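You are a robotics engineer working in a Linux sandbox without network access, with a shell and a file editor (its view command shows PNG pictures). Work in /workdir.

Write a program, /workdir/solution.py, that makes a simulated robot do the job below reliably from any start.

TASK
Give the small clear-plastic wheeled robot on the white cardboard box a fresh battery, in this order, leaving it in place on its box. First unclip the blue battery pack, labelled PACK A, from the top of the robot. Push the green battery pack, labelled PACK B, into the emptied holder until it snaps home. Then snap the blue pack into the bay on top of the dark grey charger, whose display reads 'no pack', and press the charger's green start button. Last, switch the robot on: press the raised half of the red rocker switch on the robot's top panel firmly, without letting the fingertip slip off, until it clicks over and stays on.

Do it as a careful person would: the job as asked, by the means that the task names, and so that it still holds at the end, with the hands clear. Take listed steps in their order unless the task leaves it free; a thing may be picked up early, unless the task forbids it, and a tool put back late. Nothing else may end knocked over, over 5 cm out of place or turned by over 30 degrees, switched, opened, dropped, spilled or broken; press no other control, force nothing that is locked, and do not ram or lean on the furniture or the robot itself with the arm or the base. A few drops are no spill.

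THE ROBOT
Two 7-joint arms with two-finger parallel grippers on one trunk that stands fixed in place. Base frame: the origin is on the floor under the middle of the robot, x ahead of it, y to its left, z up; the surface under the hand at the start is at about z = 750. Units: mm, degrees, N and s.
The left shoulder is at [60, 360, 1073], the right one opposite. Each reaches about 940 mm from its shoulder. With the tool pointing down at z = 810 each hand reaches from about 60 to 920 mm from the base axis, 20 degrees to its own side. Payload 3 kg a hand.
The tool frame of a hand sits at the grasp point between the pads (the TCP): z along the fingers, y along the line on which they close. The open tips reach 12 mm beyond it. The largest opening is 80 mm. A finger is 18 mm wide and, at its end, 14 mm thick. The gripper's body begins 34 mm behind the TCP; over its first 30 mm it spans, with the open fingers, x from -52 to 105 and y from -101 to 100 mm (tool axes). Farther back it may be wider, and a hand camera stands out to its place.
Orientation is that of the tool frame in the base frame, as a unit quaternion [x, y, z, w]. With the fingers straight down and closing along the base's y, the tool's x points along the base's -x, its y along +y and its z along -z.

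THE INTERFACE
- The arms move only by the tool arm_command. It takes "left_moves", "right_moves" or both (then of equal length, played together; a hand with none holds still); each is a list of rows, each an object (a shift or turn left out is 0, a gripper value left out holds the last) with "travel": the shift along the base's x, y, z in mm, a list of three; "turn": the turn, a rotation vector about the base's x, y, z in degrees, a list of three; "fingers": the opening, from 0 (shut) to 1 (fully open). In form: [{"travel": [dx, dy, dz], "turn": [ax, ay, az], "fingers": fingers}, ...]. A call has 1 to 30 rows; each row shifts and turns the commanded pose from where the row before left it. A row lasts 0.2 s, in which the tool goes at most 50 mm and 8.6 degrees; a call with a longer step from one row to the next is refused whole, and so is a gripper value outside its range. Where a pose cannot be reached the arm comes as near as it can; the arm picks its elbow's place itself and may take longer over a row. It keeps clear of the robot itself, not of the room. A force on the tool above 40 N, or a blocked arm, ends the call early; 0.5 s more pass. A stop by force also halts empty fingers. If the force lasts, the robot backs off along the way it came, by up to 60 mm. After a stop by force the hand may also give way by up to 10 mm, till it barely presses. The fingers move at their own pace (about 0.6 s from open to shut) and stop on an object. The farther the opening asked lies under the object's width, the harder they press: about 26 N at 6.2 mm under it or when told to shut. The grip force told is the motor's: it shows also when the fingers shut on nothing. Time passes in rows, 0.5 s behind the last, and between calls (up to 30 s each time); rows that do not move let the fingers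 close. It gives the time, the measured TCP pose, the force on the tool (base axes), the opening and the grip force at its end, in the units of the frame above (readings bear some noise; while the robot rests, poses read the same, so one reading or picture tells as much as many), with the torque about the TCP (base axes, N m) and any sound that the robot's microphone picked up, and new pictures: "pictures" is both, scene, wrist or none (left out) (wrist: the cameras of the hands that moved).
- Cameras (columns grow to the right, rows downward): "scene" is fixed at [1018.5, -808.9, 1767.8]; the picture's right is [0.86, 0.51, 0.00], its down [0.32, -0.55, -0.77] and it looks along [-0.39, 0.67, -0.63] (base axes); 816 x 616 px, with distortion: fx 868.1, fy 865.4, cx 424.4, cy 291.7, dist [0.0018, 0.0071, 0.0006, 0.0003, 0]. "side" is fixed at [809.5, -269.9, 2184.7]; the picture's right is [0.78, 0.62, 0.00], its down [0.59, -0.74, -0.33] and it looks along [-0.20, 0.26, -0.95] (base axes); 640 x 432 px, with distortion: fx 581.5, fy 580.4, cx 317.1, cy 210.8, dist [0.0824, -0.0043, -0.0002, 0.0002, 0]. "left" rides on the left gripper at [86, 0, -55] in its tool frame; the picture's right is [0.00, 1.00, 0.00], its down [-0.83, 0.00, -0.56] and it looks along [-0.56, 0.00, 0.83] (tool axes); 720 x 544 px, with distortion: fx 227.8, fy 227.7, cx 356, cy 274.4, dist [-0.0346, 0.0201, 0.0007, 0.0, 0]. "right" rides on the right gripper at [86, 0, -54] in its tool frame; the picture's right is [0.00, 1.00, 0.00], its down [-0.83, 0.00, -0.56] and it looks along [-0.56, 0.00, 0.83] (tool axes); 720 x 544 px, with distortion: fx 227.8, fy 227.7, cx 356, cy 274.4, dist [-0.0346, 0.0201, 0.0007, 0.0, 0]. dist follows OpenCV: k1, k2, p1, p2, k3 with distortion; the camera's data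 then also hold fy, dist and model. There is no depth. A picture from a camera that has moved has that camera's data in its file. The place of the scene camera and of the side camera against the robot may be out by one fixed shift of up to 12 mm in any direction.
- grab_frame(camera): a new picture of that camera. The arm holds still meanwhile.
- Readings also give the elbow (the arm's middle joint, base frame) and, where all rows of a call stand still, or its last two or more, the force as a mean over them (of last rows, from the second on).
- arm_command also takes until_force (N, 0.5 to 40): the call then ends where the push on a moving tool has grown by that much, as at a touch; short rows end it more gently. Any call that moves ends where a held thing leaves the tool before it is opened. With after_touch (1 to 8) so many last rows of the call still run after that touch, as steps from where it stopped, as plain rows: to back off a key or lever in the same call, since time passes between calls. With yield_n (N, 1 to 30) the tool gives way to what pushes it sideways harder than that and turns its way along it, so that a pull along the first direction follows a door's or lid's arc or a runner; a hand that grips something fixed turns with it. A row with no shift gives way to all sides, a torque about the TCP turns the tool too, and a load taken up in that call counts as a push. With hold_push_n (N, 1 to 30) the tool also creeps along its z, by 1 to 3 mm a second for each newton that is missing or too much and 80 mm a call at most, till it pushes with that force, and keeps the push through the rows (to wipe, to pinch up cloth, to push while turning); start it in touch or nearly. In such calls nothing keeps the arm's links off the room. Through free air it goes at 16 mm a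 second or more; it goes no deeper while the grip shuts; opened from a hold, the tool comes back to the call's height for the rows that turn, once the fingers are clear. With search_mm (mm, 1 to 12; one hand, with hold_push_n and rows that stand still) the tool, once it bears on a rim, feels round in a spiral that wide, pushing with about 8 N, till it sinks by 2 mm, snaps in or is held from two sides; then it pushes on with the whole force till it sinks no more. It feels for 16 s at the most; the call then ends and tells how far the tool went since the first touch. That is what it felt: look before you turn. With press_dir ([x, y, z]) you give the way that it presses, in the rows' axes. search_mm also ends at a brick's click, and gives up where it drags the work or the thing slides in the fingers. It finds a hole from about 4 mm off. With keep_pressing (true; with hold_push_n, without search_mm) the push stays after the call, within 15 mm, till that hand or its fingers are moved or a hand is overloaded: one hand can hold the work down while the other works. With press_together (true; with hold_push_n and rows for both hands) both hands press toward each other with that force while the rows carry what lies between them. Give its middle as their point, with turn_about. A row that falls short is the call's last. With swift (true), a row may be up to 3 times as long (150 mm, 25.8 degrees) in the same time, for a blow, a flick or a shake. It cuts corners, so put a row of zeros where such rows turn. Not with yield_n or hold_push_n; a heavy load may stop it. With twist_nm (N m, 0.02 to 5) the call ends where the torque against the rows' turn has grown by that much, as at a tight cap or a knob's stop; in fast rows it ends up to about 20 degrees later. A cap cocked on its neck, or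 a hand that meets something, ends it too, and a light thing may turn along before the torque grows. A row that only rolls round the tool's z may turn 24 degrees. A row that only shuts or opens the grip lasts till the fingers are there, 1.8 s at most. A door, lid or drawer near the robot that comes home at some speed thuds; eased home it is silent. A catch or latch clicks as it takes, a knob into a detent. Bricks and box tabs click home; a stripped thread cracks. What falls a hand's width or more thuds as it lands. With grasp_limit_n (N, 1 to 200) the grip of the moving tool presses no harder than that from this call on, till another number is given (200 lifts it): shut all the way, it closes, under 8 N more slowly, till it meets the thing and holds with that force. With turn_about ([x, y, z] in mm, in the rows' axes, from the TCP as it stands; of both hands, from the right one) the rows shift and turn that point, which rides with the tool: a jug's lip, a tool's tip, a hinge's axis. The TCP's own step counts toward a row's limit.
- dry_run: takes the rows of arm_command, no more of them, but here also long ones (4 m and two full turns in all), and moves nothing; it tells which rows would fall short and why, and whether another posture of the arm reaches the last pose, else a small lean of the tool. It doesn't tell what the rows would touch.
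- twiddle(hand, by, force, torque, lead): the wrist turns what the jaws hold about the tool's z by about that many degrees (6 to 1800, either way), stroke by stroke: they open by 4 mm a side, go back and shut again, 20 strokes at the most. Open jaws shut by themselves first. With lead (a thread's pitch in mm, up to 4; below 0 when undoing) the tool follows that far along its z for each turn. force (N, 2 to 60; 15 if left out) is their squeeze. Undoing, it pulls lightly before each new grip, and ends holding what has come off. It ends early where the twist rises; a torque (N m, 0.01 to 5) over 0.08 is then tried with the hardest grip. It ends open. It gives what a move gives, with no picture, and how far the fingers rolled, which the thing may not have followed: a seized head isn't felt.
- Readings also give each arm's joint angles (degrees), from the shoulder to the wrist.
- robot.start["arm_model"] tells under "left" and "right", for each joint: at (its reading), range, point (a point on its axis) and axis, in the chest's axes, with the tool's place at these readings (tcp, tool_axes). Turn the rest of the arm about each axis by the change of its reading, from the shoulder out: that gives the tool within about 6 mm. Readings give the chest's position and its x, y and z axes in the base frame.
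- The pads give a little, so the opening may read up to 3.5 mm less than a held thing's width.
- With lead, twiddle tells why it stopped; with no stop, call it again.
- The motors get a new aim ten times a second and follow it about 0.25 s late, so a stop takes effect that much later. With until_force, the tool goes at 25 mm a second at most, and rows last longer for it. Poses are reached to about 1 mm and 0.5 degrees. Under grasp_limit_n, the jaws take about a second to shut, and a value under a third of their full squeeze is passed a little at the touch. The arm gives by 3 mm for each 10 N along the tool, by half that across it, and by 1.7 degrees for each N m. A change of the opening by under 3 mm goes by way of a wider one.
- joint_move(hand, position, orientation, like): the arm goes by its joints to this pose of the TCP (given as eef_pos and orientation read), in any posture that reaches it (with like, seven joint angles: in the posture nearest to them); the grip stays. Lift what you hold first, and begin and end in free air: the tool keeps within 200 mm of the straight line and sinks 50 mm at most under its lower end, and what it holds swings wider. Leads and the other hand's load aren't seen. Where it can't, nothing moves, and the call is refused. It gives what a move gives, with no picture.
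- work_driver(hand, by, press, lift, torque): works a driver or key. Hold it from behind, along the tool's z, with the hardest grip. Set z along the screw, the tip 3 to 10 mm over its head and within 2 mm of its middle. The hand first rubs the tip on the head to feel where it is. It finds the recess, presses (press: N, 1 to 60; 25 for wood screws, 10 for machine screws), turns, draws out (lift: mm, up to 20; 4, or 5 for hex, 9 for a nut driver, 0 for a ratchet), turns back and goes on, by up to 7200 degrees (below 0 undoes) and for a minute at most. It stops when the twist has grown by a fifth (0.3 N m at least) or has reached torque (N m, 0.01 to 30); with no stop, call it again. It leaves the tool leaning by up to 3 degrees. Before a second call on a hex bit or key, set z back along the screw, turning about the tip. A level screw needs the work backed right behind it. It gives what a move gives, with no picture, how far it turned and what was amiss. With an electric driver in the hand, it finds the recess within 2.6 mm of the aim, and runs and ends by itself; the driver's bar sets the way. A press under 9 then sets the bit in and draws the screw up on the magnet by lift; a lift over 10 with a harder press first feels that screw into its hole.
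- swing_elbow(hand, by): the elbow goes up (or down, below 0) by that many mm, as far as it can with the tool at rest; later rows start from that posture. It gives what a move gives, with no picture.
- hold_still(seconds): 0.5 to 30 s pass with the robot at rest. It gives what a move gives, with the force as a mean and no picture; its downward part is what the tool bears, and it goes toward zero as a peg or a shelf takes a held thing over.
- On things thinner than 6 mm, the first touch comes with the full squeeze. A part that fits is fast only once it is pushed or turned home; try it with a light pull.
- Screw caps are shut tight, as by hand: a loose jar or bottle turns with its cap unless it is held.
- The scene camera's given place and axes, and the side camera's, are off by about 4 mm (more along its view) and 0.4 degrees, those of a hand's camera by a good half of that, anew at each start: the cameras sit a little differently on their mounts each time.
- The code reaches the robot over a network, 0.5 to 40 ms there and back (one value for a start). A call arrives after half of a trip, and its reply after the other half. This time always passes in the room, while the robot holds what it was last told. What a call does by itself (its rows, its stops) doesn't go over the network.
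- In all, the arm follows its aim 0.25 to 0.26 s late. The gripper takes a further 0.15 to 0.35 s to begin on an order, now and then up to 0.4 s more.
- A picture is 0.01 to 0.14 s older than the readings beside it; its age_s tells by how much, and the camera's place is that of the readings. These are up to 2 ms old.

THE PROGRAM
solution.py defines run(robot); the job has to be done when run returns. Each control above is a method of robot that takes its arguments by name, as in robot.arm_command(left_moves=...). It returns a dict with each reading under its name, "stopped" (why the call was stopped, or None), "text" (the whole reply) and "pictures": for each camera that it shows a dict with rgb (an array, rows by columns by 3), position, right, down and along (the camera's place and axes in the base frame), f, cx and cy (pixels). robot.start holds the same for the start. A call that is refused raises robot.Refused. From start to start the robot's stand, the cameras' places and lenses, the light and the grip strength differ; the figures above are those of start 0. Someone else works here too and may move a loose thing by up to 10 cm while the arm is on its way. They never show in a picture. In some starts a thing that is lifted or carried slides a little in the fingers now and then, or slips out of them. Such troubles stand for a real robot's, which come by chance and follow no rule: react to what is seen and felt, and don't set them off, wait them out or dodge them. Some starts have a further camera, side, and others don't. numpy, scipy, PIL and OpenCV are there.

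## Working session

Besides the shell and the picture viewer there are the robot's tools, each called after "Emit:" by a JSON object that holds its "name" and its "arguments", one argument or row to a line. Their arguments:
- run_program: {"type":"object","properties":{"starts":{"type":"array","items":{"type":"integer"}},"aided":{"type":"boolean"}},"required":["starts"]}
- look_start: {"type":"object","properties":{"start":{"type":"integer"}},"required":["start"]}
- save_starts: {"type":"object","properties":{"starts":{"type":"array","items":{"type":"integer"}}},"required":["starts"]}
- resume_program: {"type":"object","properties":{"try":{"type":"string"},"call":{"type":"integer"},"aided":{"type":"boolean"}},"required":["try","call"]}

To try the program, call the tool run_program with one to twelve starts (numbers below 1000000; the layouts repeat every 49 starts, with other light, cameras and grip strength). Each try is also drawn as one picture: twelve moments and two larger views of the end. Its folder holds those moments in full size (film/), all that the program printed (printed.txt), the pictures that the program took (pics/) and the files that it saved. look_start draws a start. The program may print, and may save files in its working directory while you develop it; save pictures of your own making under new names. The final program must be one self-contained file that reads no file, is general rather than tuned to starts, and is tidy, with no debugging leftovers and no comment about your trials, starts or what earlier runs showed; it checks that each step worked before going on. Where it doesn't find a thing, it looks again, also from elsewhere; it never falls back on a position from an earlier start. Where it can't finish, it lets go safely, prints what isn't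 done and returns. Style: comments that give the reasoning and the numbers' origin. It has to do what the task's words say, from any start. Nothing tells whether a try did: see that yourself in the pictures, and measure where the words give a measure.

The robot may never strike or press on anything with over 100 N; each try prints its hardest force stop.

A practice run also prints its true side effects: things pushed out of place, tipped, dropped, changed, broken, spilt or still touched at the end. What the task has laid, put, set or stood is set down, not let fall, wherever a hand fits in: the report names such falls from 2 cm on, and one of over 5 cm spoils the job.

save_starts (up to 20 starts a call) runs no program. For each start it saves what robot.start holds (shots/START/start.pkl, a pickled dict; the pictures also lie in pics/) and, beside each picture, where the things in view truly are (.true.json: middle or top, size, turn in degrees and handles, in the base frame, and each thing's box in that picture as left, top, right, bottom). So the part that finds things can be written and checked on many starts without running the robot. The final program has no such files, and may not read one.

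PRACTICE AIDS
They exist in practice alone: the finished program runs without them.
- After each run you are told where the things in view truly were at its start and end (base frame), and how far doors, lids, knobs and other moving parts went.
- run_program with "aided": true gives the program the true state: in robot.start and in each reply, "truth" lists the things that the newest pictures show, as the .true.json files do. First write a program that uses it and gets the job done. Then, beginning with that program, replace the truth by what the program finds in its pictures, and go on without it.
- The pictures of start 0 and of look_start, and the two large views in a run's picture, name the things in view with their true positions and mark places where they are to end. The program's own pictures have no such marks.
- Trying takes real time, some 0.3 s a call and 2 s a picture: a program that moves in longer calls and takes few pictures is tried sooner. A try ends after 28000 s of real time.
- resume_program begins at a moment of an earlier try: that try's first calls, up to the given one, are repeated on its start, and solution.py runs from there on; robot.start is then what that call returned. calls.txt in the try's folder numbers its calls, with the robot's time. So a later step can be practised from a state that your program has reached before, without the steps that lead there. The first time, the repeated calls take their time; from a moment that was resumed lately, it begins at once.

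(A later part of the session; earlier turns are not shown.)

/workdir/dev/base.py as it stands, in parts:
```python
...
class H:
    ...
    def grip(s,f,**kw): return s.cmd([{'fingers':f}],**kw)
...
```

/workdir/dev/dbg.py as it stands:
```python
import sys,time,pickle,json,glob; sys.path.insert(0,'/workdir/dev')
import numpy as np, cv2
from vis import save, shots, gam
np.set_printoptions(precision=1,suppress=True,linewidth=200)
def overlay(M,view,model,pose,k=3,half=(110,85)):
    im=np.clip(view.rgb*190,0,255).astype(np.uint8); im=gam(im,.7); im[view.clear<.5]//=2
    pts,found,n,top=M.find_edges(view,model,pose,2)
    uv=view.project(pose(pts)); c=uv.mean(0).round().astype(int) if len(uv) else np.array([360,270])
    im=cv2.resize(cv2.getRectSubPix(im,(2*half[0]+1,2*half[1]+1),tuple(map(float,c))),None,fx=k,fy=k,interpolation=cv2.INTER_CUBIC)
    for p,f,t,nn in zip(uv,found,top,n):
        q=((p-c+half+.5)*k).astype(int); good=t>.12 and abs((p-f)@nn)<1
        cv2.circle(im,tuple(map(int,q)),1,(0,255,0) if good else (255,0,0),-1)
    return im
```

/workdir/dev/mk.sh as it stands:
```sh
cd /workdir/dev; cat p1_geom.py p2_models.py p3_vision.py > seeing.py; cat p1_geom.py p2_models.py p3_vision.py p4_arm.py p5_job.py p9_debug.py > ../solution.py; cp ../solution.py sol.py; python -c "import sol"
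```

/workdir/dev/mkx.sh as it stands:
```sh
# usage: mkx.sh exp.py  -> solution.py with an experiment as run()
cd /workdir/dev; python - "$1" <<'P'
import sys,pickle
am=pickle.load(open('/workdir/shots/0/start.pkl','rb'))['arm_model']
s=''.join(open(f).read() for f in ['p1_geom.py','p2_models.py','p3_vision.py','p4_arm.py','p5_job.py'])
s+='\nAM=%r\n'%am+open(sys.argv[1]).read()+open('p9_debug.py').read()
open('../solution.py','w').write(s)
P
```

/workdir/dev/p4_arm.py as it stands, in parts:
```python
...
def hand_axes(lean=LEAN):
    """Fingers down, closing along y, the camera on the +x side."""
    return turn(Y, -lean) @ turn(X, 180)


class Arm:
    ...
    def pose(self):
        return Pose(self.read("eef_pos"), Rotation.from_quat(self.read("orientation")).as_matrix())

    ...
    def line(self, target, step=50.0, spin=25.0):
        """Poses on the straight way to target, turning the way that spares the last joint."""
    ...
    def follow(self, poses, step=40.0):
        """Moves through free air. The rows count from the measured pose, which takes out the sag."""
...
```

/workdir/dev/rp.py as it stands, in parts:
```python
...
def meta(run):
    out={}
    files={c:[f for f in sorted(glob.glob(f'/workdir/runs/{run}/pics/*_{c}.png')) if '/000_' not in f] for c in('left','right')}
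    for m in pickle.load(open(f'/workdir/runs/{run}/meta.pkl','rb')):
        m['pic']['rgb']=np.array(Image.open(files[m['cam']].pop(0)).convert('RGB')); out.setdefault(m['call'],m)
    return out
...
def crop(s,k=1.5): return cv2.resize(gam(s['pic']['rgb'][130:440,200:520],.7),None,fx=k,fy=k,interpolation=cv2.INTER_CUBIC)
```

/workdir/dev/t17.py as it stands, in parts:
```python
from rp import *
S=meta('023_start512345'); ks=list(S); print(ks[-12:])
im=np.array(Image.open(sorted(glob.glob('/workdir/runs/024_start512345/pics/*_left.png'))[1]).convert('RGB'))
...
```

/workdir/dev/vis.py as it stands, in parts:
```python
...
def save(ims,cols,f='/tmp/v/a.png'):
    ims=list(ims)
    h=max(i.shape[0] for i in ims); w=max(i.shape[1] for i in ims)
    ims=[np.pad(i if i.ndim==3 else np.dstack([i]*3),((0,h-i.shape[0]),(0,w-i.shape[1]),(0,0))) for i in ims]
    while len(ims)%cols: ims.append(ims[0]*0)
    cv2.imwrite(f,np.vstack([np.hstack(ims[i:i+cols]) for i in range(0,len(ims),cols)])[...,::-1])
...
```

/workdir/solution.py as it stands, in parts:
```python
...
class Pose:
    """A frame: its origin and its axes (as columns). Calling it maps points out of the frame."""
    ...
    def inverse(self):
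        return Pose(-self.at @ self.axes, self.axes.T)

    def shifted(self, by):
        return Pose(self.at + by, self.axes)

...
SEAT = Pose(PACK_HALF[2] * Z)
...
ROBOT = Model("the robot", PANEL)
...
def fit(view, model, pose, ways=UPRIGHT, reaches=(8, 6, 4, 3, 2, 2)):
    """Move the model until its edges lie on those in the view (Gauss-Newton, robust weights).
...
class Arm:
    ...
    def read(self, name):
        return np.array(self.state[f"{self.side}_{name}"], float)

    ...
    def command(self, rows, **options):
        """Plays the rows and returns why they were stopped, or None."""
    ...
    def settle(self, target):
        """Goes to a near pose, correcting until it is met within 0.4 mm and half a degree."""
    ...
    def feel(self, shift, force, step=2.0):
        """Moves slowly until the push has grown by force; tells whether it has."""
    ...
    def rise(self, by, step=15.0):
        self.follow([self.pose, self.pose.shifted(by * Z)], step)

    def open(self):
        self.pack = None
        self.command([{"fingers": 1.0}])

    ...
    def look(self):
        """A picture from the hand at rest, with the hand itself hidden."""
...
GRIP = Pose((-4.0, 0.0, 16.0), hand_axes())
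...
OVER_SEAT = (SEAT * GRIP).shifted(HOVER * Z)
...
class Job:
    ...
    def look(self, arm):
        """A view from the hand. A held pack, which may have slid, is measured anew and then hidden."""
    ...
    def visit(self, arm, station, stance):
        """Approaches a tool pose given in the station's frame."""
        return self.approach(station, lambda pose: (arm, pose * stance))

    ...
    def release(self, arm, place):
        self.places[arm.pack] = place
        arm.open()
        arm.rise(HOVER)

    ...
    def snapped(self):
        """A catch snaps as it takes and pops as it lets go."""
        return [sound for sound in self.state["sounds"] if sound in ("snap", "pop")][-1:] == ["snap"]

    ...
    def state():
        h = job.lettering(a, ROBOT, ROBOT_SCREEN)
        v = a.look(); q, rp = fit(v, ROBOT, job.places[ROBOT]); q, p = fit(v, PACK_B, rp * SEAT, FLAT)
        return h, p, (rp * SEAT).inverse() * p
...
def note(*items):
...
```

```bash
mkdir -p /tmp/v; cd /workdir/dev; cat > x3.py <<'E'
_job_run = run


def run(robot):
    r1 = lambda v: np.round(v, 1).tolist()

    def push_in(self, arm, station):
        beside = Pose((-85, -70, 70)) * GRIP if station is ROBOT else OVER_SEAT
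        self.visit(arm, station, beside)
        first = self.places[station]
        g0 = arm.grip
        for h in 30, 15, 7:
            seat = self.places[station] * SEAT
            arm.settle((seat * arm.grip.inverse()).shifted(h * Z))
            q, p = fit(self.look(arm), station, first)
            note("H", h, q, first.inverse() * p, g0.inverse() * arm.grip)
            if q > 0.6:
                self.places[station] = p
        seat = self.places[station] * SEAT
        note("seat", seat, [(t["name"], t.get("middle")) for t in self.state.get("truth") or []], "pack", arm.pose * arm.grip)
        inside = []
        for dx, dy in [(x, 0) for x in (0, -1, -1.5, -2, -2.5, -3, 1, 1.5, 2, 2.5, 3, 3.5)] + [(0.3, y) for y in (-1, -1.5, -2, 1, 1.5, 2)]:
            t = seat.shifted((dx, dy, 0)) * arm.grip.inverse()
            arm.settle(t.shifted(6 * Z))
            f0 = arm.read("ft_force")
            s = arm.feel(-4.5 * Z, force=2.5, step=0.5)
            rel = (seat.inverse() * arm.pose * arm.grip).at
            note("probe", (dx, dy), "IN " if s else "out", r1(rel), r1(arm.read("ft_force") - f0), self.state["sounds"])
            if self.snapped():
                break
            arm.rise(6 - rel[2])
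        q, p = fit(self.look(arm), station, first)
        note("after", q, self.places[station].inverse() * p)
        seat = p * SEAT
        if not self.snapped():
            t = seat.shifted((0.2, 0, 0)) * arm.grip.inverse()
            arm.settle(t.shifted(6 * Z))
            for k in range(12):
                s = arm.feel(-1.0 * Z, force=30, step=1.0) if False else arm.command([{"travel": [0, 0, -1.0]}])
                note("step", k, r1((seat.inverse() * arm.pose * arm.grip).at), r1(arm.read("ft_force")), self.state["sounds"])
                if arm.read("ft_force")[2] > 16: break
        self.release(arm, seat)

    Job.push_in = push_in
    Job.start_charger = Job.switch_on = lambda self: None
    _job_run(robot)
E
sh mkx.sh x3.py; python -c "import ast;ast.parse(open('../solution.py').read())"
```

```text
(no output)
```

Emit:
{"name": "run_program", "arguments": {
  "starts": [31338,512345,118],
  "aided": true
}}

```text
start 31338: the program ran to its end; ended at 301 s after 262 calls; force stops 0; side effects: none; picture: runs/026_start31338/film.png
truly, at the start (base frame, mm): wheeled chassis middle [881.0, 288.0, 857.0], turned -90.0 degrees; pack charger middle [662.0, -200.0, 774.0], turned -90.0 degrees; charger start button middle [633.0, -239.0, 785.0], slid to -0.0 (shut 0.0, open 2.0); chassis power switch middle [858.0, 316.0, 924.0], turned to -12.0 degrees (shut -12.0, open 12.0)
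truly, at the end (base frame, mm): wheeled chassis middle [884.0, 288.0, 857.0], turned -91.0 degrees; pack charger middle [662.0, -200.0, 774.0], turned -90.0 degrees; charger start button middle [633.0, -239.0, 785.0], slid to -0.0 (shut 0.0, open 2.0); chassis power switch middle [862.0, 317.0, 924.0], turned to -12.0 degrees (shut -12.0, open 12.0); blue spare wheel middle [610.0, 415.0, 758.0], turned -90.0 degrees; board on its block middle [610.0, -390.0, 757.0], turned -90.0 degrees; orange ball middle [625.0, 280.0, 785.0], turned -90.0 degrees; motor lead middle [591.0, -293.0, 751.0], turned -65.0 degrees; white spare wheel middle [635.0, 490.0, 758.0], turned -90.0 degrees; soldering iron middle [701.0, -530.0, 791.0], turned 0.0 degrees; parts dish middle [625.0, 280.0, 767.0], turned -90.0 degrees; pack charger plug middle [790.0, -360.0, 835.0], turned -90.0 degrees; soldering switch middle [630.0, -698.0, 829.0], turned to -12.0 degrees (shut -12.0, open 12.0); battery pack middle [687.0, -200.0, 800.0], turned -90.0 degrees
truly, parts that move: charger start button slides from 0 (shut) to 2 (open) mm: -0 at the start, -0 to -0 on the way, -0 at the end; chassis power switch turns from -12 (shut) to 12 (open) degrees: -12 at the start, -12 to -12 on the way, -12 at the end; soldering switch turns from -12 (shut) to 12 (open) degrees: -12 at the start, -12 to -12 on the way, -12 at the end; speed dial turns from 0 (shut) to 270 (open) degrees: 0 at the start, 0 to 0 on the way, 0 at the end; kick button slides from 0 (shut) to 2 (open) mm: -0 at the start, -0 to -0 on the way, -0 at the end; roller button slides from 0 (shut) to 2 (open) mm: -0 at the start, -0 to -0 on the way, -0 at the end; zero button slides from 0 (shut) to 2 (open) mm: -0 at the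 start, -0 to -0 on the way, -0 at the end; dribbler roller turns from 0 (shut) to 360 (open) degrees: -0 at the start, -0 to -0 on the way, 0 at the end
Done: pack B is in the robot, pack A is charging and the robot is on.

start 512345: the program ran to its end; ended at 205 s after 169 calls; force stops 0; side effects: none; picture: runs/026_start512345/film.png
truly, at the start (base frame, mm): wheeled chassis middle [881.0, 238.0, 857.0], turned -90.0 degrees; pack charger middle [663.0, -250.0, 774.0], turned -90.0 degrees; charger start button middle [633.0, -289.0, 785.0], slid to -0.0 (shut 0.0, open 2.0); chassis power switch middle [858.0, 266.0, 924.0], turned to -12.0 degrees (shut -12.0, open 12.0); orange ball middle [625.0, 230.0, 785.0], turned -90.0 degrees; roller button middle [854.0, 246.0, 922.0], slid to -0.0 (shut 0.0, open 2.0)
truly, at the end (base frame, mm): wheeled chassis middle [884.0, 236.0, 857.0], turned -89.0 degrees; pack charger middle [662.0, -250.0, 774.0], turned -90.0 degrees; charger start button middle [632.0, -289.0, 785.0], slid to -0.0 (shut 0.0, open 2.0); chassis power switch middle [860.0, 265.0, 924.0], turned to -12.0 degrees (shut -12.0, open 12.0); blue spare wheel middle [610.0, 365.0, 758.0], turned -90.0 degrees; board on its block middle [610.0, -440.0, 757.0], turned -90.0 degrees; motor lead middle [591.0, -343.0, 751.0], turned -65.0 degrees; white spare wheel middle [635.0, 440.0, 758.0], turned -90.0 degrees; orange ball middle [625.0, 230.0, 785.0], turned -90.0 degrees; battery pack middle [686.0, -250.0, 800.0], turned -90.0 degrees; soldering iron middle [702.0, -580.0, 791.0], turned 0.0 degrees; parts dish middle [625.0, 230.0, 767.0], turned -90.0 degrees; pack charger plug middle [790.0, -410.0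, 835.0], turned -90.0 degrees
truly, parts that move: charger start button slides from 0 (shut) to 2 (open) mm: -0 at the start, -0 to -0 on the way, -0 at the end; chassis power switch turns from -12 (shut) to 12 (open) degrees: -12 at the start, -12 to -12 on the way, -12 at the end; roller button slides from 0 (shut) to 2 (open) mm: -0 at the start, -0 to -0 on the way, -0 at the end; speed dial turns from 0 (shut) to 270 (open) degrees: 0 at the start, 0 to 0 on the way, 0 at the end; kick button slides from 0 (shut) to 2 (open) mm: -0 at the start, -0 to -0 on the way, -0 at the end; zero button slides from 0 (shut) to 2 (open) mm: -0 at the start, -0 to -0 on the way, -0 at the end; wooden gear turns from 0 (shut) to 360 (open) degrees: 0 at the start, 0 to 0 on the way, -0 at the end; dribbler roller turns from 0 (shut) to 360 (open) degrees: -0 at the start, -0 to -0 on the way, 0 at the end
Done: pack B is in the robot, pack A is charging and the robot is on.

start 118: the program ran to its end; ended at 272 s after 223 calls; force stops 0; side effects: none; picture: runs/026_start118/film.png
truly, at the start (base frame, mm): wheeled chassis middle [781.0, 288.0, 857.0], turned -90.0 degrees; pack charger middle [562.0, -200.0, 774.0], turned -90.0 degrees; charger start button middle [533.0, -239.0, 785.0], slid to -0.0 (shut 0.0, open 2.0); chassis power switch middle [758.0, 316.0, 924.0], turned to -12.0 degrees (shut -12.0, open 12.0); speed dial middle [757.0, 250.0, 928.0], turned to 0.0 degrees (shut 0.0, open 270.0); kick button middle [754.0, 276.0, 922.0], slid to -0.0 (shut 0.0, open 2.0); roller button middle [754.0, 296.0, 922.0], slid to -0.0 (shut 0.0, open 2.0); zero button middle [786.0, 312.0, 922.0], slid to -0.0 (shut 0.0, open 2.0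); orange ball middle [525.0, 280.0, 785.0], turned -90.0 degrees; battery pack middle [824.0, 282.0, 930.0], turned -90.0 degrees; wooden gear middle [708.0, 331.0, 837.0], turned to 0.0 degrees (shut 0.0, open 360.0); dribbler roller middle [710.0, 279.0, 828.0], turned to -0.0 degrees (shut 0.0, open 360.0); wheel brush middle [520.0, 175.0, 767.0], turned -10.0 degrees; parts dish middle [525.0, 280.0, 767.0], turned -90.0 degrees; spare battery pack middle [525.0, -65.0, 763.0], turned -66.0 degrees; kicker plate middle [724.0, 280.0, 802.0], slid to -0.0 (shut 0.0, open 12.0)
truly, at the end (base frame, mm): wheeled chassis middle [784.0, 288.0, 857.0], turned -90.0 degrees; pack charger middle [561.0, -200.0, 774.0], turned -90.0 degrees; charger start button middle [532.0, -239.0, 785.0], slid to -0.0 (shut 0.0, open 2.0); chassis power switch middle [761.0, 316.0, 924.0], turned to -12.0 degrees (shut -12.0, open 12.0); board on its block middle [510.0, -390.0, 757.0], turned -90.0 degrees; blue spare wheel middle [510.0, 415.0, 758.0], turned -90.0 degrees; soldering iron middle [601.0, -530.0, 791.0], turned 0.0 degrees; pack charger plug middle [690.0, -360.0, 835.0], turned -90.0 degrees; orange ball middle [525.0, 280.0, 785.0], turned -90.0 degrees; white spare wheel middle [535.0, 490.0, 758.0], turned -90.0 degrees; roller button middle [757.0, 296.0, 922.0], slid to -0.0 (shut 0.0, open 2.0); motor lead middle [491.0, -293.0, 751.0], turned -65.0 degrees; parts dish middle [525.0, 280.0, 767.0], turned -90.0 degrees; kick button middle [757.0, 276.0, 922.0], slid to -0.0 (shut 0.0, open 2.0); speed dial middle [760.0, 250.0, 928.0], turned to 0.0 degrees (shut 0.0, open 270.0); pack charger cord middle [628.0, -405.0, 756.0]
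truly, parts that move: charger start button slides from 0 (shut) to 2 (open) mm: -0 at the start, -0 to -0 on the way, -0 at the end; chassis power switch turns from -12 (shut) to 12 (open) degrees: -12 at the start, -12 to -12 on the way, -12 at the end; speed dial turns from 0 (shut) to 270 (open) degrees: 0 at the start, 0 to 0 on the way, 0 at the end; kick button slides from 0 (shut) to 2 (open) mm: -0 at the start, -0 to -0 on the way, -0 at the end; roller button slides from 0 (shut) to 2 (open) mm: -0 at the start, -0 to -0 on the way, -0 at the end; zero button slides from 0 (shut) to 2 (open) mm: -0 at the start, -0 to -0 on the way, -0 at the end; wooden gear turns from 0 (shut) to 360 (open) degrees: 0 at the start, 0 to 0 on the way, -0 at the end; dribbler roller turns from 0 (shut) to 360 (open) degrees: -0 at the start, -0 to -0 on the way, 0 at the end
Done: pack B is in the robot, pack A is charging and the robot is on.
```

```bash
cd /workdir; for s in 31338 512345 118; do echo == $s; grep -E "^(H|probe|after|step|seated|approach the|seat |Trouble)" runs/026_start$s/log.txt | sed -E "s/\[\('.*\)\] pack/pack/" | tr -d "'," | cut -c1-130; done
```

```text
== 31338
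approach the robot 0.74 [924.5 281.8 916.8] r[0.0 0.0 0.3]
approach the robot 0.90 [924.0 282.4 917.1] r[0.0 0.0 0.2]
H 30 0.85 [-0.2 -0.4 -0.7] r[0.0 0.0 0.2] [0.2 0.1 -0.3] r[-0.0 -0.9 -0.1]
H 15 0.98 [-0.0 -1.6 -0.3] r[0.0 0.0 -0.6] [0.1 0.0 -0.4] r[-0.0 -1.8 0.1]
H 7 0.89 [-0.5 -1.8 -0.5] r[0.0 0.0 -0.3] [0.2 0.1 -0.3] r[0.1 -1.7 0.2]
seat [923.5 280.5 929.6] r[0.0 0.0 -0.1] pack [923.7 280.5 936.6] r[0.0 0.1 -0.4]
probe (0 0) IN  [0.2 0.1 5.8] [2.6 0.3 -0.8] []
probe (-1 0) IN  [-1.4 -0.1 5.6] [-2.2 1.0 0.8] []
probe (-1.5 0) IN  [-1.6 0.1 5.8] [1.0 0.5 -2.1] []
probe (-2 0) IN  [-1.5 -0.2 5.7] [0.5 -1.1 0.1] []
probe (-2.5 0) out [-2.0 0.8 1.2] [0.4 -0.1 0.7] []
probe (-3 0) out [-2.0 0.4 -0.1] [-0.8 1.4 3.8] []
probe (1 0) out [1.6 1.1 2.2] [1.2 0.5 2.2] [snap]
after 0.86 [3.5 0.7 0.4] r[0.0 0.0 -1.0]
seated [snap] [2.7 1.0 2.1] r[0.0 0.0 -0.4] 0.78
approach the charger 0.97 [686.1 -200.0 787.7] r[0.0 0.0 -0.1]
H 30 0.97 [0.1 0.0 -0.5] r[0.0 0.0 -0.2] [-0.0 0.0 -0.1] r[0.0 -0.1 0.0]
H 15 0.97 [-0.2 -0.1 -0.7] r[0.0 0.0 -0.1] [-0.0 0.0 -0.0] r[0.1 0.0 0.0]
H 7 0.94 [-0.6 0.1 -0.7] r[0.0 0.0 -0.1] [-0.0 0.0 -0.0] r[0.0 0.0 -0.0]
seat [685.6 -200.0 800.0] r[0.0 0.0 -0.2] pack [685.8 -200.1 807.0] r[0.1 0.6 -0.2]
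probe (0 0) out [-0.6 0.2 0.8] [-0.2 0.5 -0.8] []
probe (-1 0) out [-1.2 0.2 1.5] [0.6 0.3 -0.4] []
probe (-1.5 0) out [-2.6 -0.8 1.9] [-0.4 0.4 0.2] []
probe (-2 0) out [-2.1 -0.1 0.2] [0.6 0.6 0.0] []
probe (-2.5 0) out [-2.7 -0.4 1.6] [0.2 -1.1 -0.6] []
probe (-3 0) out [-3.1 -0.2 0.0] [-0.9 -1.2 0.2] []
probe (1 0) out [1.2 -0.7 1.3] [-1.2 -0.3 -0.1] []
probe (1.5 0) out [1.3 -1.3 0.6] [0.8 -0.6 -0.8] []
probe (2 0) out [2.4 0.1 1.7] [0.4 -1.1 -0.3] []
probe (2.5 0) out [2.8 -0.5 1.4] [-0.2 -0.1 0.1] []
probe (3 0) out [2.5 -1.2 0.3] [-0.6 -0.3 -0.7] []
probe (3.5 0) out [3.5 1.2 1.0] [-0.8 0.3 0.5] []
probe (0.3 -1) out [-0.2 -1.3 1.2] [-0.3 0.3 0.6] []
probe (0.3 -1.5) out [1.1 -1.1 1.6] [0.0 -1.5 -1.4] []
probe (0.3 -2) out [-0.5 -1.8 0.4] [0.4 -0.6 -1.8] []
probe (0.3 1) out [-1.7 0.7 0.1] [0.2 -1.5 -0.6] []
probe (0.3 1.5) IN  [1.0 2.2 2.5] [1.2 0.2 0.0] []
probe (0.3 2) out [0.4 1.1 0.6] [0.1 -0.5 0.4] []
after 0.97 [0.4 0.1 -0.0] r[0.0 0.0 0.2]
step 0 [-0.1 0.5 5.0] [-0.1 -0.4 -0.1] []
step 1 [-0.3 -0.2 4.0] [-0.4 0.4 -0.8] []
step 2 [0.5 -0.6 2.9] [-0.6 0.1 -0.8] []
step 3 [-0.3 0.3 2.6] [-0.6 -0.4 -0.5] []
step 4 [0.0 0.1 1.1] [0.3 0.8 -0.8] []
step 5 [0.1 0.1 1.0] [-0.5 -0.1 -0.9] []
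step 6 [0.1 0.2 0.0] [1.8 0.4 -0.8] [snap]
step 7 [0.6 0.1 0.0] [3.4 0.2 1.2] [snap]
step 8 [0.5 0.1 0.0] [-0.8 -0.2 6.5] [snap]
step 9 [0.6 0.1 0.0] [0.3 1.0 7.3] [snap]
step 10 [0.6 0.1 0.0] [-1.1 0.3 9.9] [snap]
step 11 [0.6 0.1 0.0] [-0.6 0.8 10.0] [snap]
seated [snap] [1.2 0.4 0.1] r[0.0 0.0 0.2] 0.86
== 512345
approach the robot 0.78 [924.3 231.7 916.9] r[0.0 0.0 -0.1]
approach the robot 0.92 [923.9 233.2 916.4] r[0.0 0.0 0.4]
H 30 0.84 [-0.1 -0.3 0.3] r[0.0 0.0 -0.2] [0.2 0.1 -0.2] r[0.3 -1.2 -0.0]
H 15 0.78 [0.0 -0.2 0.4] r[0.0 0.0 -0.2] [0.2 0.1 -0.1] r[0.2 -1.3 -0.1]
H 7 0.74 [0.8 0.1 0.5] r[0.0 0.0 0.1] [0.1 0.1 -0.2] r[0.1 -1.4 0.0]
seat [924.7 233.3 929.9] r[0.0 0.0 0.5] pack [924.1 233.6 938.5] r[-0.3 -0.5 0.4]
probe (0 0) IN  [0.0 0.3 5.0] [0.5 -0.3 -2.5] []
probe (-1 0) IN  [-0.7 0.1 5.8] [-0.4 -0.7 3.0] []
probe (-1.5 0) IN  [-1.3 -1.0 5.0] [-0.5 -2.7 -0.2] []
probe (-2 0) IN  [-1.5 -0.3 5.6] [2.4 0.4 0.0] []
probe (-2.5 0) IN  [-1.7 -0.2 0.6] [-0.3 0.1 -0.1] [snap]
after 0.76 [-0.5 -0.6 0.0] r[0.0 0.0 0.1]
step 0 [0.5 -0.2 6.0] [1.6 0.2 -5.0] [snap pop]
step 1 [1.0 -0.9 3.0] [0.8 0.3 -6.2] [snap pop]
step 2 [0.8 -0.6 3.0] [-0.4 -2.3 -6.0] [snap pop]
step 3 [0.7 -0.6 3.0] [1.3 -0.8 -5.2] [snap pop]
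step 4 [0.4 -0.7 2.9] [2.6 -0.9 -2.1] [snap pop]
step 5 [0.5 -0.8 2.7] [0.3 -0.3 1.4] [snap pop]
step 6 [0.7 -1.0 2.6] [0.0 1.8 2.8] [snap pop]
step 7 [0.7 -1.0 2.6] [-0.2 0.8 4.5] [snap pop]
step 8 [0.4 -1.0 2.6] [1.3 0.0 5.2] [snap pop]
step 9 [-0.2 -1.0 -0.4] [0.3 0.8 3.8] [snap pop]
step 10 [0.1 -1.1 -0.6] [-0.3 0.2 5.6] [snap pop]
step 11 [0.4 -1.3 -0.5] [-2.4 0.4 6.7] [snap pop]
seated [snap pop] [-0.0 -2.0 0.7] r[0.0 0.0 0.4] 0.82
seated [snap pop snap] [0.8 -1.8 0.8] r[0.0 0.0 0.1] 0.81
approach the charger 0.97 [686.5 -249.9 787.1] r[0.0 0.0 -0.1]
H 30 0.98 [-0.2 -0.2 -0.4] r[0.0 0.0 -0.1] [-0.1 0.0 -0.5] r[-0.1 -0.5 0.0]
H 15 0.98 [-0.3 -0.1 -0.5] r[0.0 0.0 0.0] [-0.1 0.0 -0.3] r[0.1 -0.2 0.1]
H 7 0.98 [-0.4 -0.1 -0.5] r[0.0 0.0 -0.0] [-0.1 -0.0 -0.6] r[-0.1 -0.5 0.2]
seat [686.0 -250.0 799.6] r[0.0 0.0 -0.2] pack [685.4 -250.1 806.2] r[-0.1 -0.3 0.1]
probe (0 0) out [-0.7 0.3 2.2] [-1.0 0.3 0.3] []
probe (-1 0) out [-0.3 0.8 0.8] [-0.1 -2.2 -2.2] [snap]
after 0.97 [-1.0 0.3 0.8] r[0.0 0.0 0.2]
seated [snap] [0.5 0.2 0.4] r[0.0 0.0 -0.2] 0.82
== 118
approach the robot 0.73 [823.9 282.2 917.0] r[0.0 0.0 -0.1]
approach the robot 0.78 [824.5 281.1 916.8] r[0.0 0.0 -0.5]
H 30 0.88 [-0.9 1.2 0.1] r[0.0 0.0 0.7] [0.1 0.1 -0.5] r[0.2 -1.9 0.0]
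H 15 0.78 [-0.7 1.0 0.2] r[0.0 0.0 0.5] [0.2 0.1 -0.4] r[0.2 -1.8 0.1]
H 7 0.81 [-0.2 0.7 0.3] r[0.0 0.0 0.3] [0.2 0.1 -0.4] r[0.1 -2.1 0.2]
seat [824.3 281.8 930.1] r[0.0 0.0 -0.2] pack [824.3 282.1 937.2] r[-0.0 -0.2 -0.2]
probe (0 0) IN  [-0.2 0.1 4.6] [-0.5 -1.0 -1.1] []
probe (-1 0) IN  [-1.1 0.1 5.0] [-0.8 -1.4 -0.1] []
probe (-1.5 0) out [-1.9 -0.5 1.8] [0.0 -1.7 0.5] []
probe (-2 0) out [-2.3 -0.5 0.2] [1.3 -1.2 0.9] []
probe (-2.5 0) out [-2.4 0.8 0.9] [-0.5 -0.2 -0.4] []
probe (-3 0) out [-3.3 0.2 1.1] [-0.1 -0.6 -0.9] []
probe (1 0) IN  [0.7 0.4 5.5] [-2.2 0.9 2.1] []
probe (1.5 0) IN  [1.8 0.2 5.4] [0.1 -1.3 2.1] []
probe (2 0) IN  [2.3 -0.1 7.1] [0.0 1.7 2.0] []
probe (2.5 0) IN  [2.7 -0.0 5.3] [0.4 1.4 3.8] []
probe (3 0) IN  [2.4 -0.1 5.2] [-0.9 -0.3 0.0] []
probe (3.5 0) out [4.2 0.3 0.7] [0.7 0.9 -1.0] []
probe (0.3 -1) IN  [-0.2 -1.0 5.3] [-0.6 0.2 0.2] []
probe (0.3 -1.5) IN  [-0.6 -2.2 4.5] [0.9 -2.4 -1.4] []
probe (0.3 -2) IN  [0.8 -2.1 5.7] [0.4 1.3 2.3] []
probe (0.3 1) IN  [1.0 0.3 4.2] [-0.4 0.8 0.8] []
probe (0.3 1.5) IN  [0.5 0.8 5.3] [0.9 0.1 -0.3] []
probe (0.3 2) out [0.7 2.0 0.2] [0.1 -0.9 0.6] []
after 0.90 [2.0 0.7 0.1] r[0.0 0.0 0.4]
step 0 [0.3 -0.0 5.4] [0.0 1.2 3.0] []
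step 1 [0.3 -0.0 5.4] [0.5 0.7 2.6] []
step 2 [0.3 -0.0 5.1] [0.6 0.6 3.8] []
step 3 [0.1 -0.1 4.8] [-0.5 0.7 4.8] []
step 4 [0.2 -0.1 4.3] [-0.5 0.7 5.5] []
step 5 [0.4 -0.1 4.0] [-0.7 1.2 6.8] []
step 6 [0.5 -0.1 3.5] [-1.1 0.4 7.1] []
step 7 [0.4 -0.5 3.3] [-0.9 -0.3 7.9] []
step 8 [0.6 -0.6 2.8] [-1.5 0.2 9.3] []
step 9 [0.9 -0.4 0.5] [-1.2 0.7 7.3] []
step 10 [0.7 -0.3 -0.6] [0.1 0.2 8.2] [snap]
step 11 [0.7 -0.3 -0.7] [-0.2 0.8 7.7] [snap]
seated [snap] [2.7 0.2 0.1] r[0.0 0.0 0.1] 0.81
approach the charger 0.97 [586.4 -200.2 787.1] r[0.0 0.0 0.2]
H 30 0.98 [-0.1 0.2 -0.2] r[0.0 0.0 -0.2] [-0.1 -0.0 -0.6] r[-0.2 -0.9 0.2]
H 15 0.98 [-0.3 -0.0 -0.5] r[0.0 0.0 -0.2] [-0.1 0.0 -0.5] r[0.1 -0.6 0.1]
H 7 0.98 [-0.4 0.1 -0.1] r[0.0 0.0 -0.2] [-0.2 0.0 -0.7] r[-0.2 -0.9 0.1]
seat [586.0 -200.1 800.0] r[0.0 0.0 0.0] pack [586.0 -200.4 806.6] r[-0.5 -0.1 0.0]
probe (0 0) out [0.2 1.2 0.7] [-0.3 -1.4 0.1] []
probe (-1 0) IN  [0.3 -0.0 0.2] [2.5 -0.8 -0.3] [snap]
after 0.98 [-1.2 -0.1 0.1] r[0.0 0.0 0.1]
seated [snap] [0.1 0.3 1.2] r[0.0 0.0 -0.3] 0.77
```

```bash
cd /workdir/dev; grep -E "^(in|seated|hover)" ../runs/019_start118/log.txt; cat > x4.py <<'E'
def run(robot):
    job = Job(robot); a = job.left
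    r1 = lambda v: np.round(v, 2).tolist()
    a.follow(a.line(Pose((900, 260, 1030), hand_axes()), 35, 8))
    def series(name, rows_list, **kw):
        cmd = a.pose.at.copy(); out = []
        for rows in rows_list:
            a.command([{"travel": list(r)} for r in rows], **kw)
            cmd = cmd + np.sum(rows, 0)
            out.append(a.pose.at - cmd)
        out = np.array(out)
        print(name, "mean", r1(out.mean(0)), "sd", r1(out.std(0)), "dsd", r1(np.diff(out, axis=0).std(0)), "even", r1(out[::2].mean(0) - out[1::2].mean(0)))
        note(name, np.round(out, 1).tolist())
    series("zero", [[(0, 0, 0)]] * 6)
    series("1x1", [[(0, 0, -1)], [(0, 0, 1)]] * 10)
    series("1x5", [[(0, 0, -5)], [(0, 0, 5)]] * 10)
    series("10x.5", [[(0, 0, -.5)] * 10, [(0, 0, .5)] * 10] * 10)
    series("10x.5uf", [[(0, 0, -.5)] * 10, [(0, 0, .5)] * 10] * 10, until_force=10)
    series("9x2uf", [[(0, 0, -2)] * 9, [(0, 0, 2)] * 9] * 10, until_force=10)
    series("1x5+0", [[(0, 0, -5), (0, 0, 0), (0, 0, 0)], [(0, 0, 5), (0, 0, 0), (0, 0, 0)]] * 10)
    series("down1", [[(0, 0, -1)]] * 20)
    series("tiny", [[(0, 0, .01)]] * 12)
E
sh mkx.sh x4.py
```

```text
hover 0.83 [823.8, 282.2, 917.2] r[0.0, 0.0, 0.1]
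in1 [] [1.1, -0.6, 3.2] r[-0.0, -0.0, 0.3]
in2 ['snap'] [1.0, -0.9, -1.4] r[0.3, -0.7, 0.3]
seated ['snap'] [1.0, -0.8, -0.6] r[0.0, 0.0, 0.5] 0.74
hover 0.98 [586.0, -200.0, 787.0] r[0.0, 0.0, 0.0]
in1 [] [0.2, 0.7, 1.3] r[0.0, 0.2, -0.1]
in2 [] [0.1, 0.6, 1.3] r[0.0, 0.3, -0.1]
seated [] [0.4, 0.5, 0.5] r[0.0, 0.0, -0.4] 0.80
seated ['snap'] [1.2, 0.6, 0.7] r[0.0, 0.0, -0.4] 0.85
```

Emit:
{"name": "run_program", "arguments": {
  "starts": [31338],
  "aided": true
}}

```text
start 31338: the program ran to its end; ended at 230 s after 159 calls; force stops 0; side effects: none; picture: runs/027_start31338/film.png
truly, at the start (base frame, mm): wheeled chassis middle [881.0, 288.0, 857.0], turned -90.0 degrees; pack charger middle [662.0, -200.0, 774.0], turned -90.0 degrees; charger start button middle [633.0, -239.0, 785.0], slid to -0.0 (shut 0.0, open 2.0); chassis power switch middle [858.0, 316.0, 924.0], turned to -12.0 degrees (shut -12.0, open 12.0)
truly, at the end (base frame, mm): wheeled chassis middle [881.0, 288.0, 857.0], turned -90.0 degrees; pack charger middle [662.0, -200.0, 774.0], turned -90.0 degrees; charger start button middle [633.0, -239.0, 785.0], slid to -0.0 (shut 0.0, open 2.0); chassis power switch middle [858.0, 316.0, 924.0], turned to -12.0 degrees (shut -12.0, open 12.0); battery pack middle [924.0, 282.0, 930.0], turned -90.0 degrees; speed dial middle [857.0, 250.0, 928.0], turned to 0.0 degrees (shut 0.0, open 270.0); zero button middle [886.0, 312.0, 922.0], slid to -0.0 (shut 0.0, open 2.0); dribbler roller middle [810.0, 279.0, 828.0], turned to -0.0 degrees (shut 0.0, open 360.0); wooden gear middle [808.0, 331.0, 837.0], turned to 0.0 degrees (shut 0.0, open 360.0); fourth spoked wheel middle [960.0, 226.0, 806.0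], turned to -0.0 degrees (shut 0.0, open 360.0); kicker plate middle [824.0, 280.0, 802.0], slid to -0.0 (shut 0.0, open 12.0); second spoked wheel middle [838.0, 194.0, 806.0], turned to -0.0 degrees (shut 0.0, open 360.0); third spoked wheel middle [961.0, 334.0, 806.0], turned to 0.0 degrees (shut 0.0, open 360.0); mailer box lid middle [860.0, 281.0, 782.0], turned to -0.0 degrees (shut 0.0, open 170.0); spoked wheel middle [830.0, 361.0, 806.0], turned to 0.0 degrees (shut 0.0, open 360.0); mailer box middle [871.0, 281.0, 767.0], turned -90.0 degrees
truly, parts that move: charger start button slides from 0 (shut) to 2 (open) mm: -0 at the start, -0 to -0 on the way, -0 at the end; chassis power switch turns from -12 (shut) to 12 (open) degrees: -12 at the start, -12 to -12 on the way, -12 at the end; speed dial turns from 0 (shut) to 270 (open) degrees: 0 at the start, 0 to 0 on the way, 0 at the end; kick button slides from 0 (shut) to 2 (open) mm: -0 at the start, -0 to -0 on the way, -0 at the end; zero button slides from 0 (shut) to 2 (open) mm: -0 at the start, -0 to -0 on the way, -0 at the end; roller button slides from 0 (shut) to 2 (open) mm: -0 at the start, -0 to -0 on the way, -0 at the end; dribbler roller turns from 0 (shut) to 360 (open) degrees: -0 at the start, -0 to -0 on the way, -0 at the end; wooden gear turns from 0 (shut) to 360 (open) degrees: 0 at the start, 0 to 0 on the way, 0 at the end
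zero mean [-0.1, 0.1, 0.08] sd [0.0, 0.0, 0.04] dsd [0.0, 0.0, 0.06] even [0.0, 0.0, -0.03]
1x1 mean [0.34, 0.01, -0.96] sd [0.67, 0.47, 0.38] dsd [0.61, 0.53, 0.42] even [-0.18, 0.04, 0.0]
1x5 mean [-0.62, -0.19, 0.37] sd [0.42, 0.53, 0.7] dsd [0.54, 0.69, 0.72] even [0.21, 0.18, 0.15]
10x.5 mean [0.35, -0.06, -0.62] sd [0.47, 0.55, 0.43] dsd [0.73, 0.87, 0.56] even [-0.21, -0.21, -0.24]
10x.5uf mean [-0.01, 0.25, 0.98] sd [0.59, 0.56, 0.5] dsd [0.83, 0.77, 0.81] even [0.26, 0.03, 0.02]
9x2uf mean [-0.02, 0.35, -0.17] sd [0.52, 0.51, 0.65] dsd [0.78, 0.92, 1.01] even [-0.1, 0.16, 0.14]
1x5+0 mean [0.7, -0.25, -0.31] sd [0.5, 0.44, 0.42] dsd [0.42, 0.49, 0.51] even [-0.01, 0.12, -0.13]
down1 mean [0.26, 0.44, -0.49] sd [0.38, 0.41, 0.3] dsd [0.37, 0.46, 0.36] even [-0.19, -0.17, 0.17]
tiny mean [0.0, 0.0, -0.06] sd [0.0, 0.0, 0.03] dsd [0.0, 0.0, 0.0] even [0.0, 0.0, 0.01]
```

```bash
cd /workdir/dev; sh mk.sh; cat > t18.py <<'E'
from rp import *
S=meta('023_start512345')
ims=[]
for k,s in S.items():
    if k>=104 and k<=160:
        im=crop(s,1.0).copy(); cv2.putText(im,str(k),(5,20),0,.7,(255,0,0),2); ims.append(im)
save(ims,4)
E
python t18.py; ls ../runs/023_start512345/film
```

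```text
00_0s.png
01_25s.png
02_48s.png
03_65s.png
04_85s.png
05_113s.png
06_134s.png
07_171s.png
08_203s.png
09_240s.png
10_300s.png
11_345s.png
```

View /tmp/v/a.png

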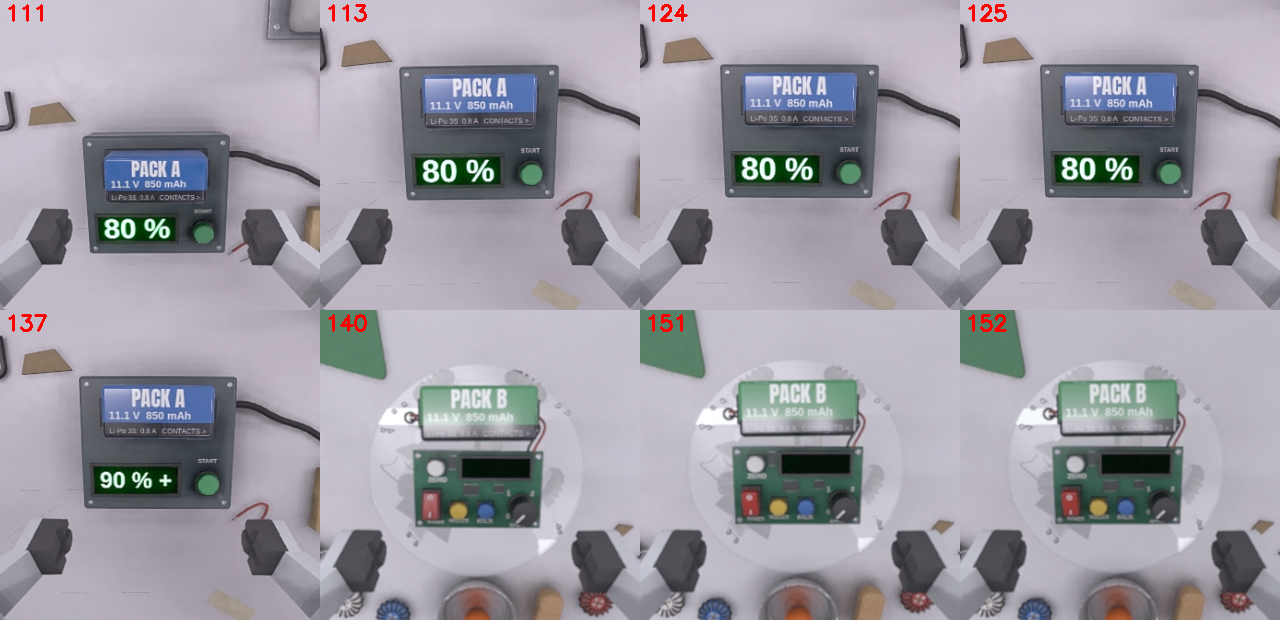

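```bash
cd /workdir/dev; cat > x4.py <<'E'
def run(robot):
    job = Job(robot); a = job.left
    r1 = lambda v: np.round(v, 2).tolist()
    for n, kw in [(1, dict(hold_push_n=3, press_dir=[0, 0, -1])), (2, dict(hold_push_n=12, press_dir=[0, 0, -1])), (2, dict(hold_push_n=3))]:
        out = []
        for k in range(6):
            a.follow(a.line(Pose((880, 260, 1090), hand_axes()), 35, 8))
            p0 = a.pose.at; t0 = job.state["time"]
            s = a.command([{"travel": [0, 0, 0]}] * n, **kw)
            out.append(r1(a.pose.at - p0))
        print(n, kw, out, s, job.state["time"] - t0)
        print(job.state["text"][:150].replace("\n", "|"))
    for step in (0.05, 0.1, 0.2, 0.3):
        out = []
        for k in range(6):
            p0 = a.pose.at
            a.command([{"travel": [0, 0, step * (-1) ** k]}] * 20)
            out.append(r1(a.pose.at - p0))
        print(step, out)
E
sh mkx.sh x4.py
```

```text
(no output)
```

Emit:
{"name": "run_program", "arguments": {
  "starts": [31338],
  "aided": true
}}

```text
start 31338: the program ran to its end; ended at 141 s after 60 calls; force stops 0; side effects: none; picture: runs/028_start31338/film.png
truly, at the start (base frame, mm): wheeled chassis middle [881.0, 288.0, 857.0], turned -90.0 degrees; pack charger middle [662.0, -200.0, 774.0], turned -90.0 degrees; charger start button middle [633.0, -239.0, 785.0], slid to -0.0 (shut 0.0, open 2.0); chassis power switch middle [858.0, 316.0, 924.0], turned to -12.0 degrees (shut -12.0, open 12.0)
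truly, at the end (base frame, mm): wheeled chassis middle [881.0, 288.0, 857.0], turned -90.0 degrees; pack charger middle [662.0, -200.0, 774.0], turned -90.0 degrees; charger start button middle [633.0, -239.0, 785.0], slid to -0.0 (shut 0.0, open 2.0); chassis power switch middle [858.0, 316.0, 924.0], turned to -12.0 degrees (shut -12.0, open 12.0); speed dial middle [857.0, 250.0, 928.0], turned to 0.0 degrees (shut 0.0, open 270.0); battery pack middle [924.0, 282.0, 930.0], turned -90.0 degrees; kick button middle [854.0, 276.0, 922.0], slid to -0.0 (shut 0.0, open 2.0); roller button middle [854.0, 296.0, 922.0], slid to -0.0 (shut 0.0, open 2.0); zero button middle [886.0, 312.0, 922.0], slid to -0.0 (shut 0.0, open 2.0); dribbler roller middle [810.0, 279.0, 828.0], turned to -0.0 degrees (shut 0.0, open 360.0); wooden gear middle [808.0, 331.0, 837.0], turned to 0.0 degrees (shut 0.0, open 360.0); kicker plate middle [824.0, 280.0, 802.0], slid to -0.0 (shut 0.0, open 12.0); second spoked wheel middle [838.0, 194.0, 806.0], turned to -0.0 degrees (shut 0.0, open 360.0); fourth spoked wheel middle [960.0, 226.0, 806.0], turned to -0.0 degrees (shut 0.0, open 360.0); third spoked wheel middle [961.0, 334.0, 806.0], turned to 0.0 degrees (shut 0.0, open 360.0); spoked wheel middle [830.0, 361.0, 806.0], turned to 0.0 degrees (shut 0.0, open 360.0)
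truly, parts that move: charger start button slides from 0 (shut) to 2 (open) mm: -0 at the start, -0 to -0 on the way, -0 at the end; chassis power switch turns from -12 (shut) to 12 (open) degrees: -12 at the start, -12 to -12 on the way, -12 at the end; speed dial turns from 0 (shut) to 270 (open) degrees: 0 at the start, 0 to 0 on the way, 0 at the end; kick button slides from 0 (shut) to 2 (open) mm: -0 at the start, -0 to -0 on the way, -0 at the end; roller button slides from 0 (shut) to 2 (open) mm: -0 at the start, -0 to -0 on the way, -0 at the end; zero button slides from 0 (shut) to 2 (open) mm: -0 at the start, -0 to -0 on the way, -0 at the end; dribbler roller turns from 0 (shut) to 360 (open) degrees: -0 at the start, -0 to -0 on the way, -0 at the end; wooden gear turns from 0 (shut) to 360 (open) degrees: 0 at the start, 0 to 0 on the way, 0 at the end
1 {'hold_push_n': 3, 'press_dir': [0, 0, -1]} [[0.6, 0.1, -1.5], [-0.2, -0.1, -0.9], [0.4, -0.2, -1.3], [-0.1, 0.4, -1.0], [-0.1, -0.4, -1.1], [-0.2, -0.3, -1.4]] None 0.6999999999999993
time: 13.6|left_eef_pos: [880.6, 260.2, 1088.6]|left_orientation: [0.974, 0.0, 0.226, -0.001]|left_ft_force: [-0.2, 0.0, 0.3]|left_moment: [0.03, 0.01
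2 {'hold_push_n': 12, 'press_dir': [0, 0, -1]} [[-0.2, -0.2, -10.8], [0.5, 0.8, -9.8], [-0.9, 0.6, -9.7], [0.2, 0.0, -9.4], [0.4, 0.4, -9.7], [-0.8, 0.2, -10.4]] None 0.8999999999999986
time: 23.4|left_eef_pos: [879.7, 260.7, 1079.6]|left_orientation: [0.974, 0.0, 0.226, -0.002]|left_ft_force: [-0.1, -0.6, 0.9]|left_mean force: [0.2, 
2 {'hold_push_n': 3} [[1.3, 0.0, -1.2], [0.4, 1.0, -2.8], [1.6, -0.1, -3.1], [1.8, 0.2, -2.1], [-0.1, 0.1, -2.5], [0.8, -0.8, -2.3]] None 0.9000000000000057
time: 33.2|left_eef_pos: [882.1, 259.6, 1087.7]|left_orientation: [0.974, 0.0, 0.226, -0.002]|left_ft_force: [0.3, -0.1, 0.1]|left_mean force: [0.21, 
0.05 [[-0.4, 1.1, 2.0], [0.0, -1.8, -1.1], [0.7, 1.2, 0.6], [-0.2, 0.1, -2.2], [0.6, 0.2, 1.8], [-0.3, -0.9, -1.4]]
0.1 [[-0.2, 0.3, 1.8], [-0.8, 0.9, -2.5], [0.9, -1.4, 2.5], [-0.2, 1.9, -1.2], [0.0, -1.5, 1.9], [-0.1, 0.1, -2.1]]
0.2 [[1.0, 0.6, 4.5], [-0.5, -1.2, -5.3], [-0.2, 1.7, 4.3], [0.7, -0.4, -3.3], [-1.5, -1.4, 3.4], [1.1, 1.5, -3.7]]
0.3 [[-0.3, -1.8, 5.3], [0.1, 1.3, -5.0], [-1.0, 0.7, 6.0], [1.1, -0.6, -6.7], [-0.1, 0.0, 5.5], [-0.2, 0.2, -5.4]]
```

```bash
cd /workdir/dev; sh mk.sh; cat > t18.py <<'E'
from rp import *
ims=[]
for run in ['026_start31338','026_start512345','019_start114']:
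    S=meta(run)
    ks=[k for k,s in S.items() if s['cam']=='left' and 60<s['w']<75 and s['pos'][0]>720 and s['pos'][1]>100]
    print(run,[(k,np.round(S[k]['pos'])) for k in ks])
    for k in ks[:4]:
        im=cv2.resize(gam(S[k]['pic']['rgb'][110:400,130:480],.7),None,fx=1.3,fy=1.3,interpolation=cv2.INTER_CUBIC); cv2.putText(im,str(k),(5,20),0,.7,(255,0,0),2); ims.append(im)
    while len(ims)%4: ims.append(ims[0]*0)
save(ims,4)
E
python t18.py
```

```text
026_start31338 [(20, array([ 920.,  282., 1006.])), (50, array([ 836.,  212., 1002.])), (54, array([921., 283., 976.])), (59, array([921., 282., 960.])), (63, array([921., 280., 952.])), (100, array([922., 282., 947.]))]
026_start512345 [(21, array([ 919.,  233., 1005.])), (50, array([ 838.,  163., 1004.])), (55, array([921., 233., 976.])), (60, array([921., 234., 961.])), (65, array([921., 234., 955.])), (89, array([919., 233., 947.]))]
019_start114 [(18, array([ 920.,  232., 1005.])), (46, array([ 870.,  142., 1004.])), (50, array([920., 232., 977.]))]
```

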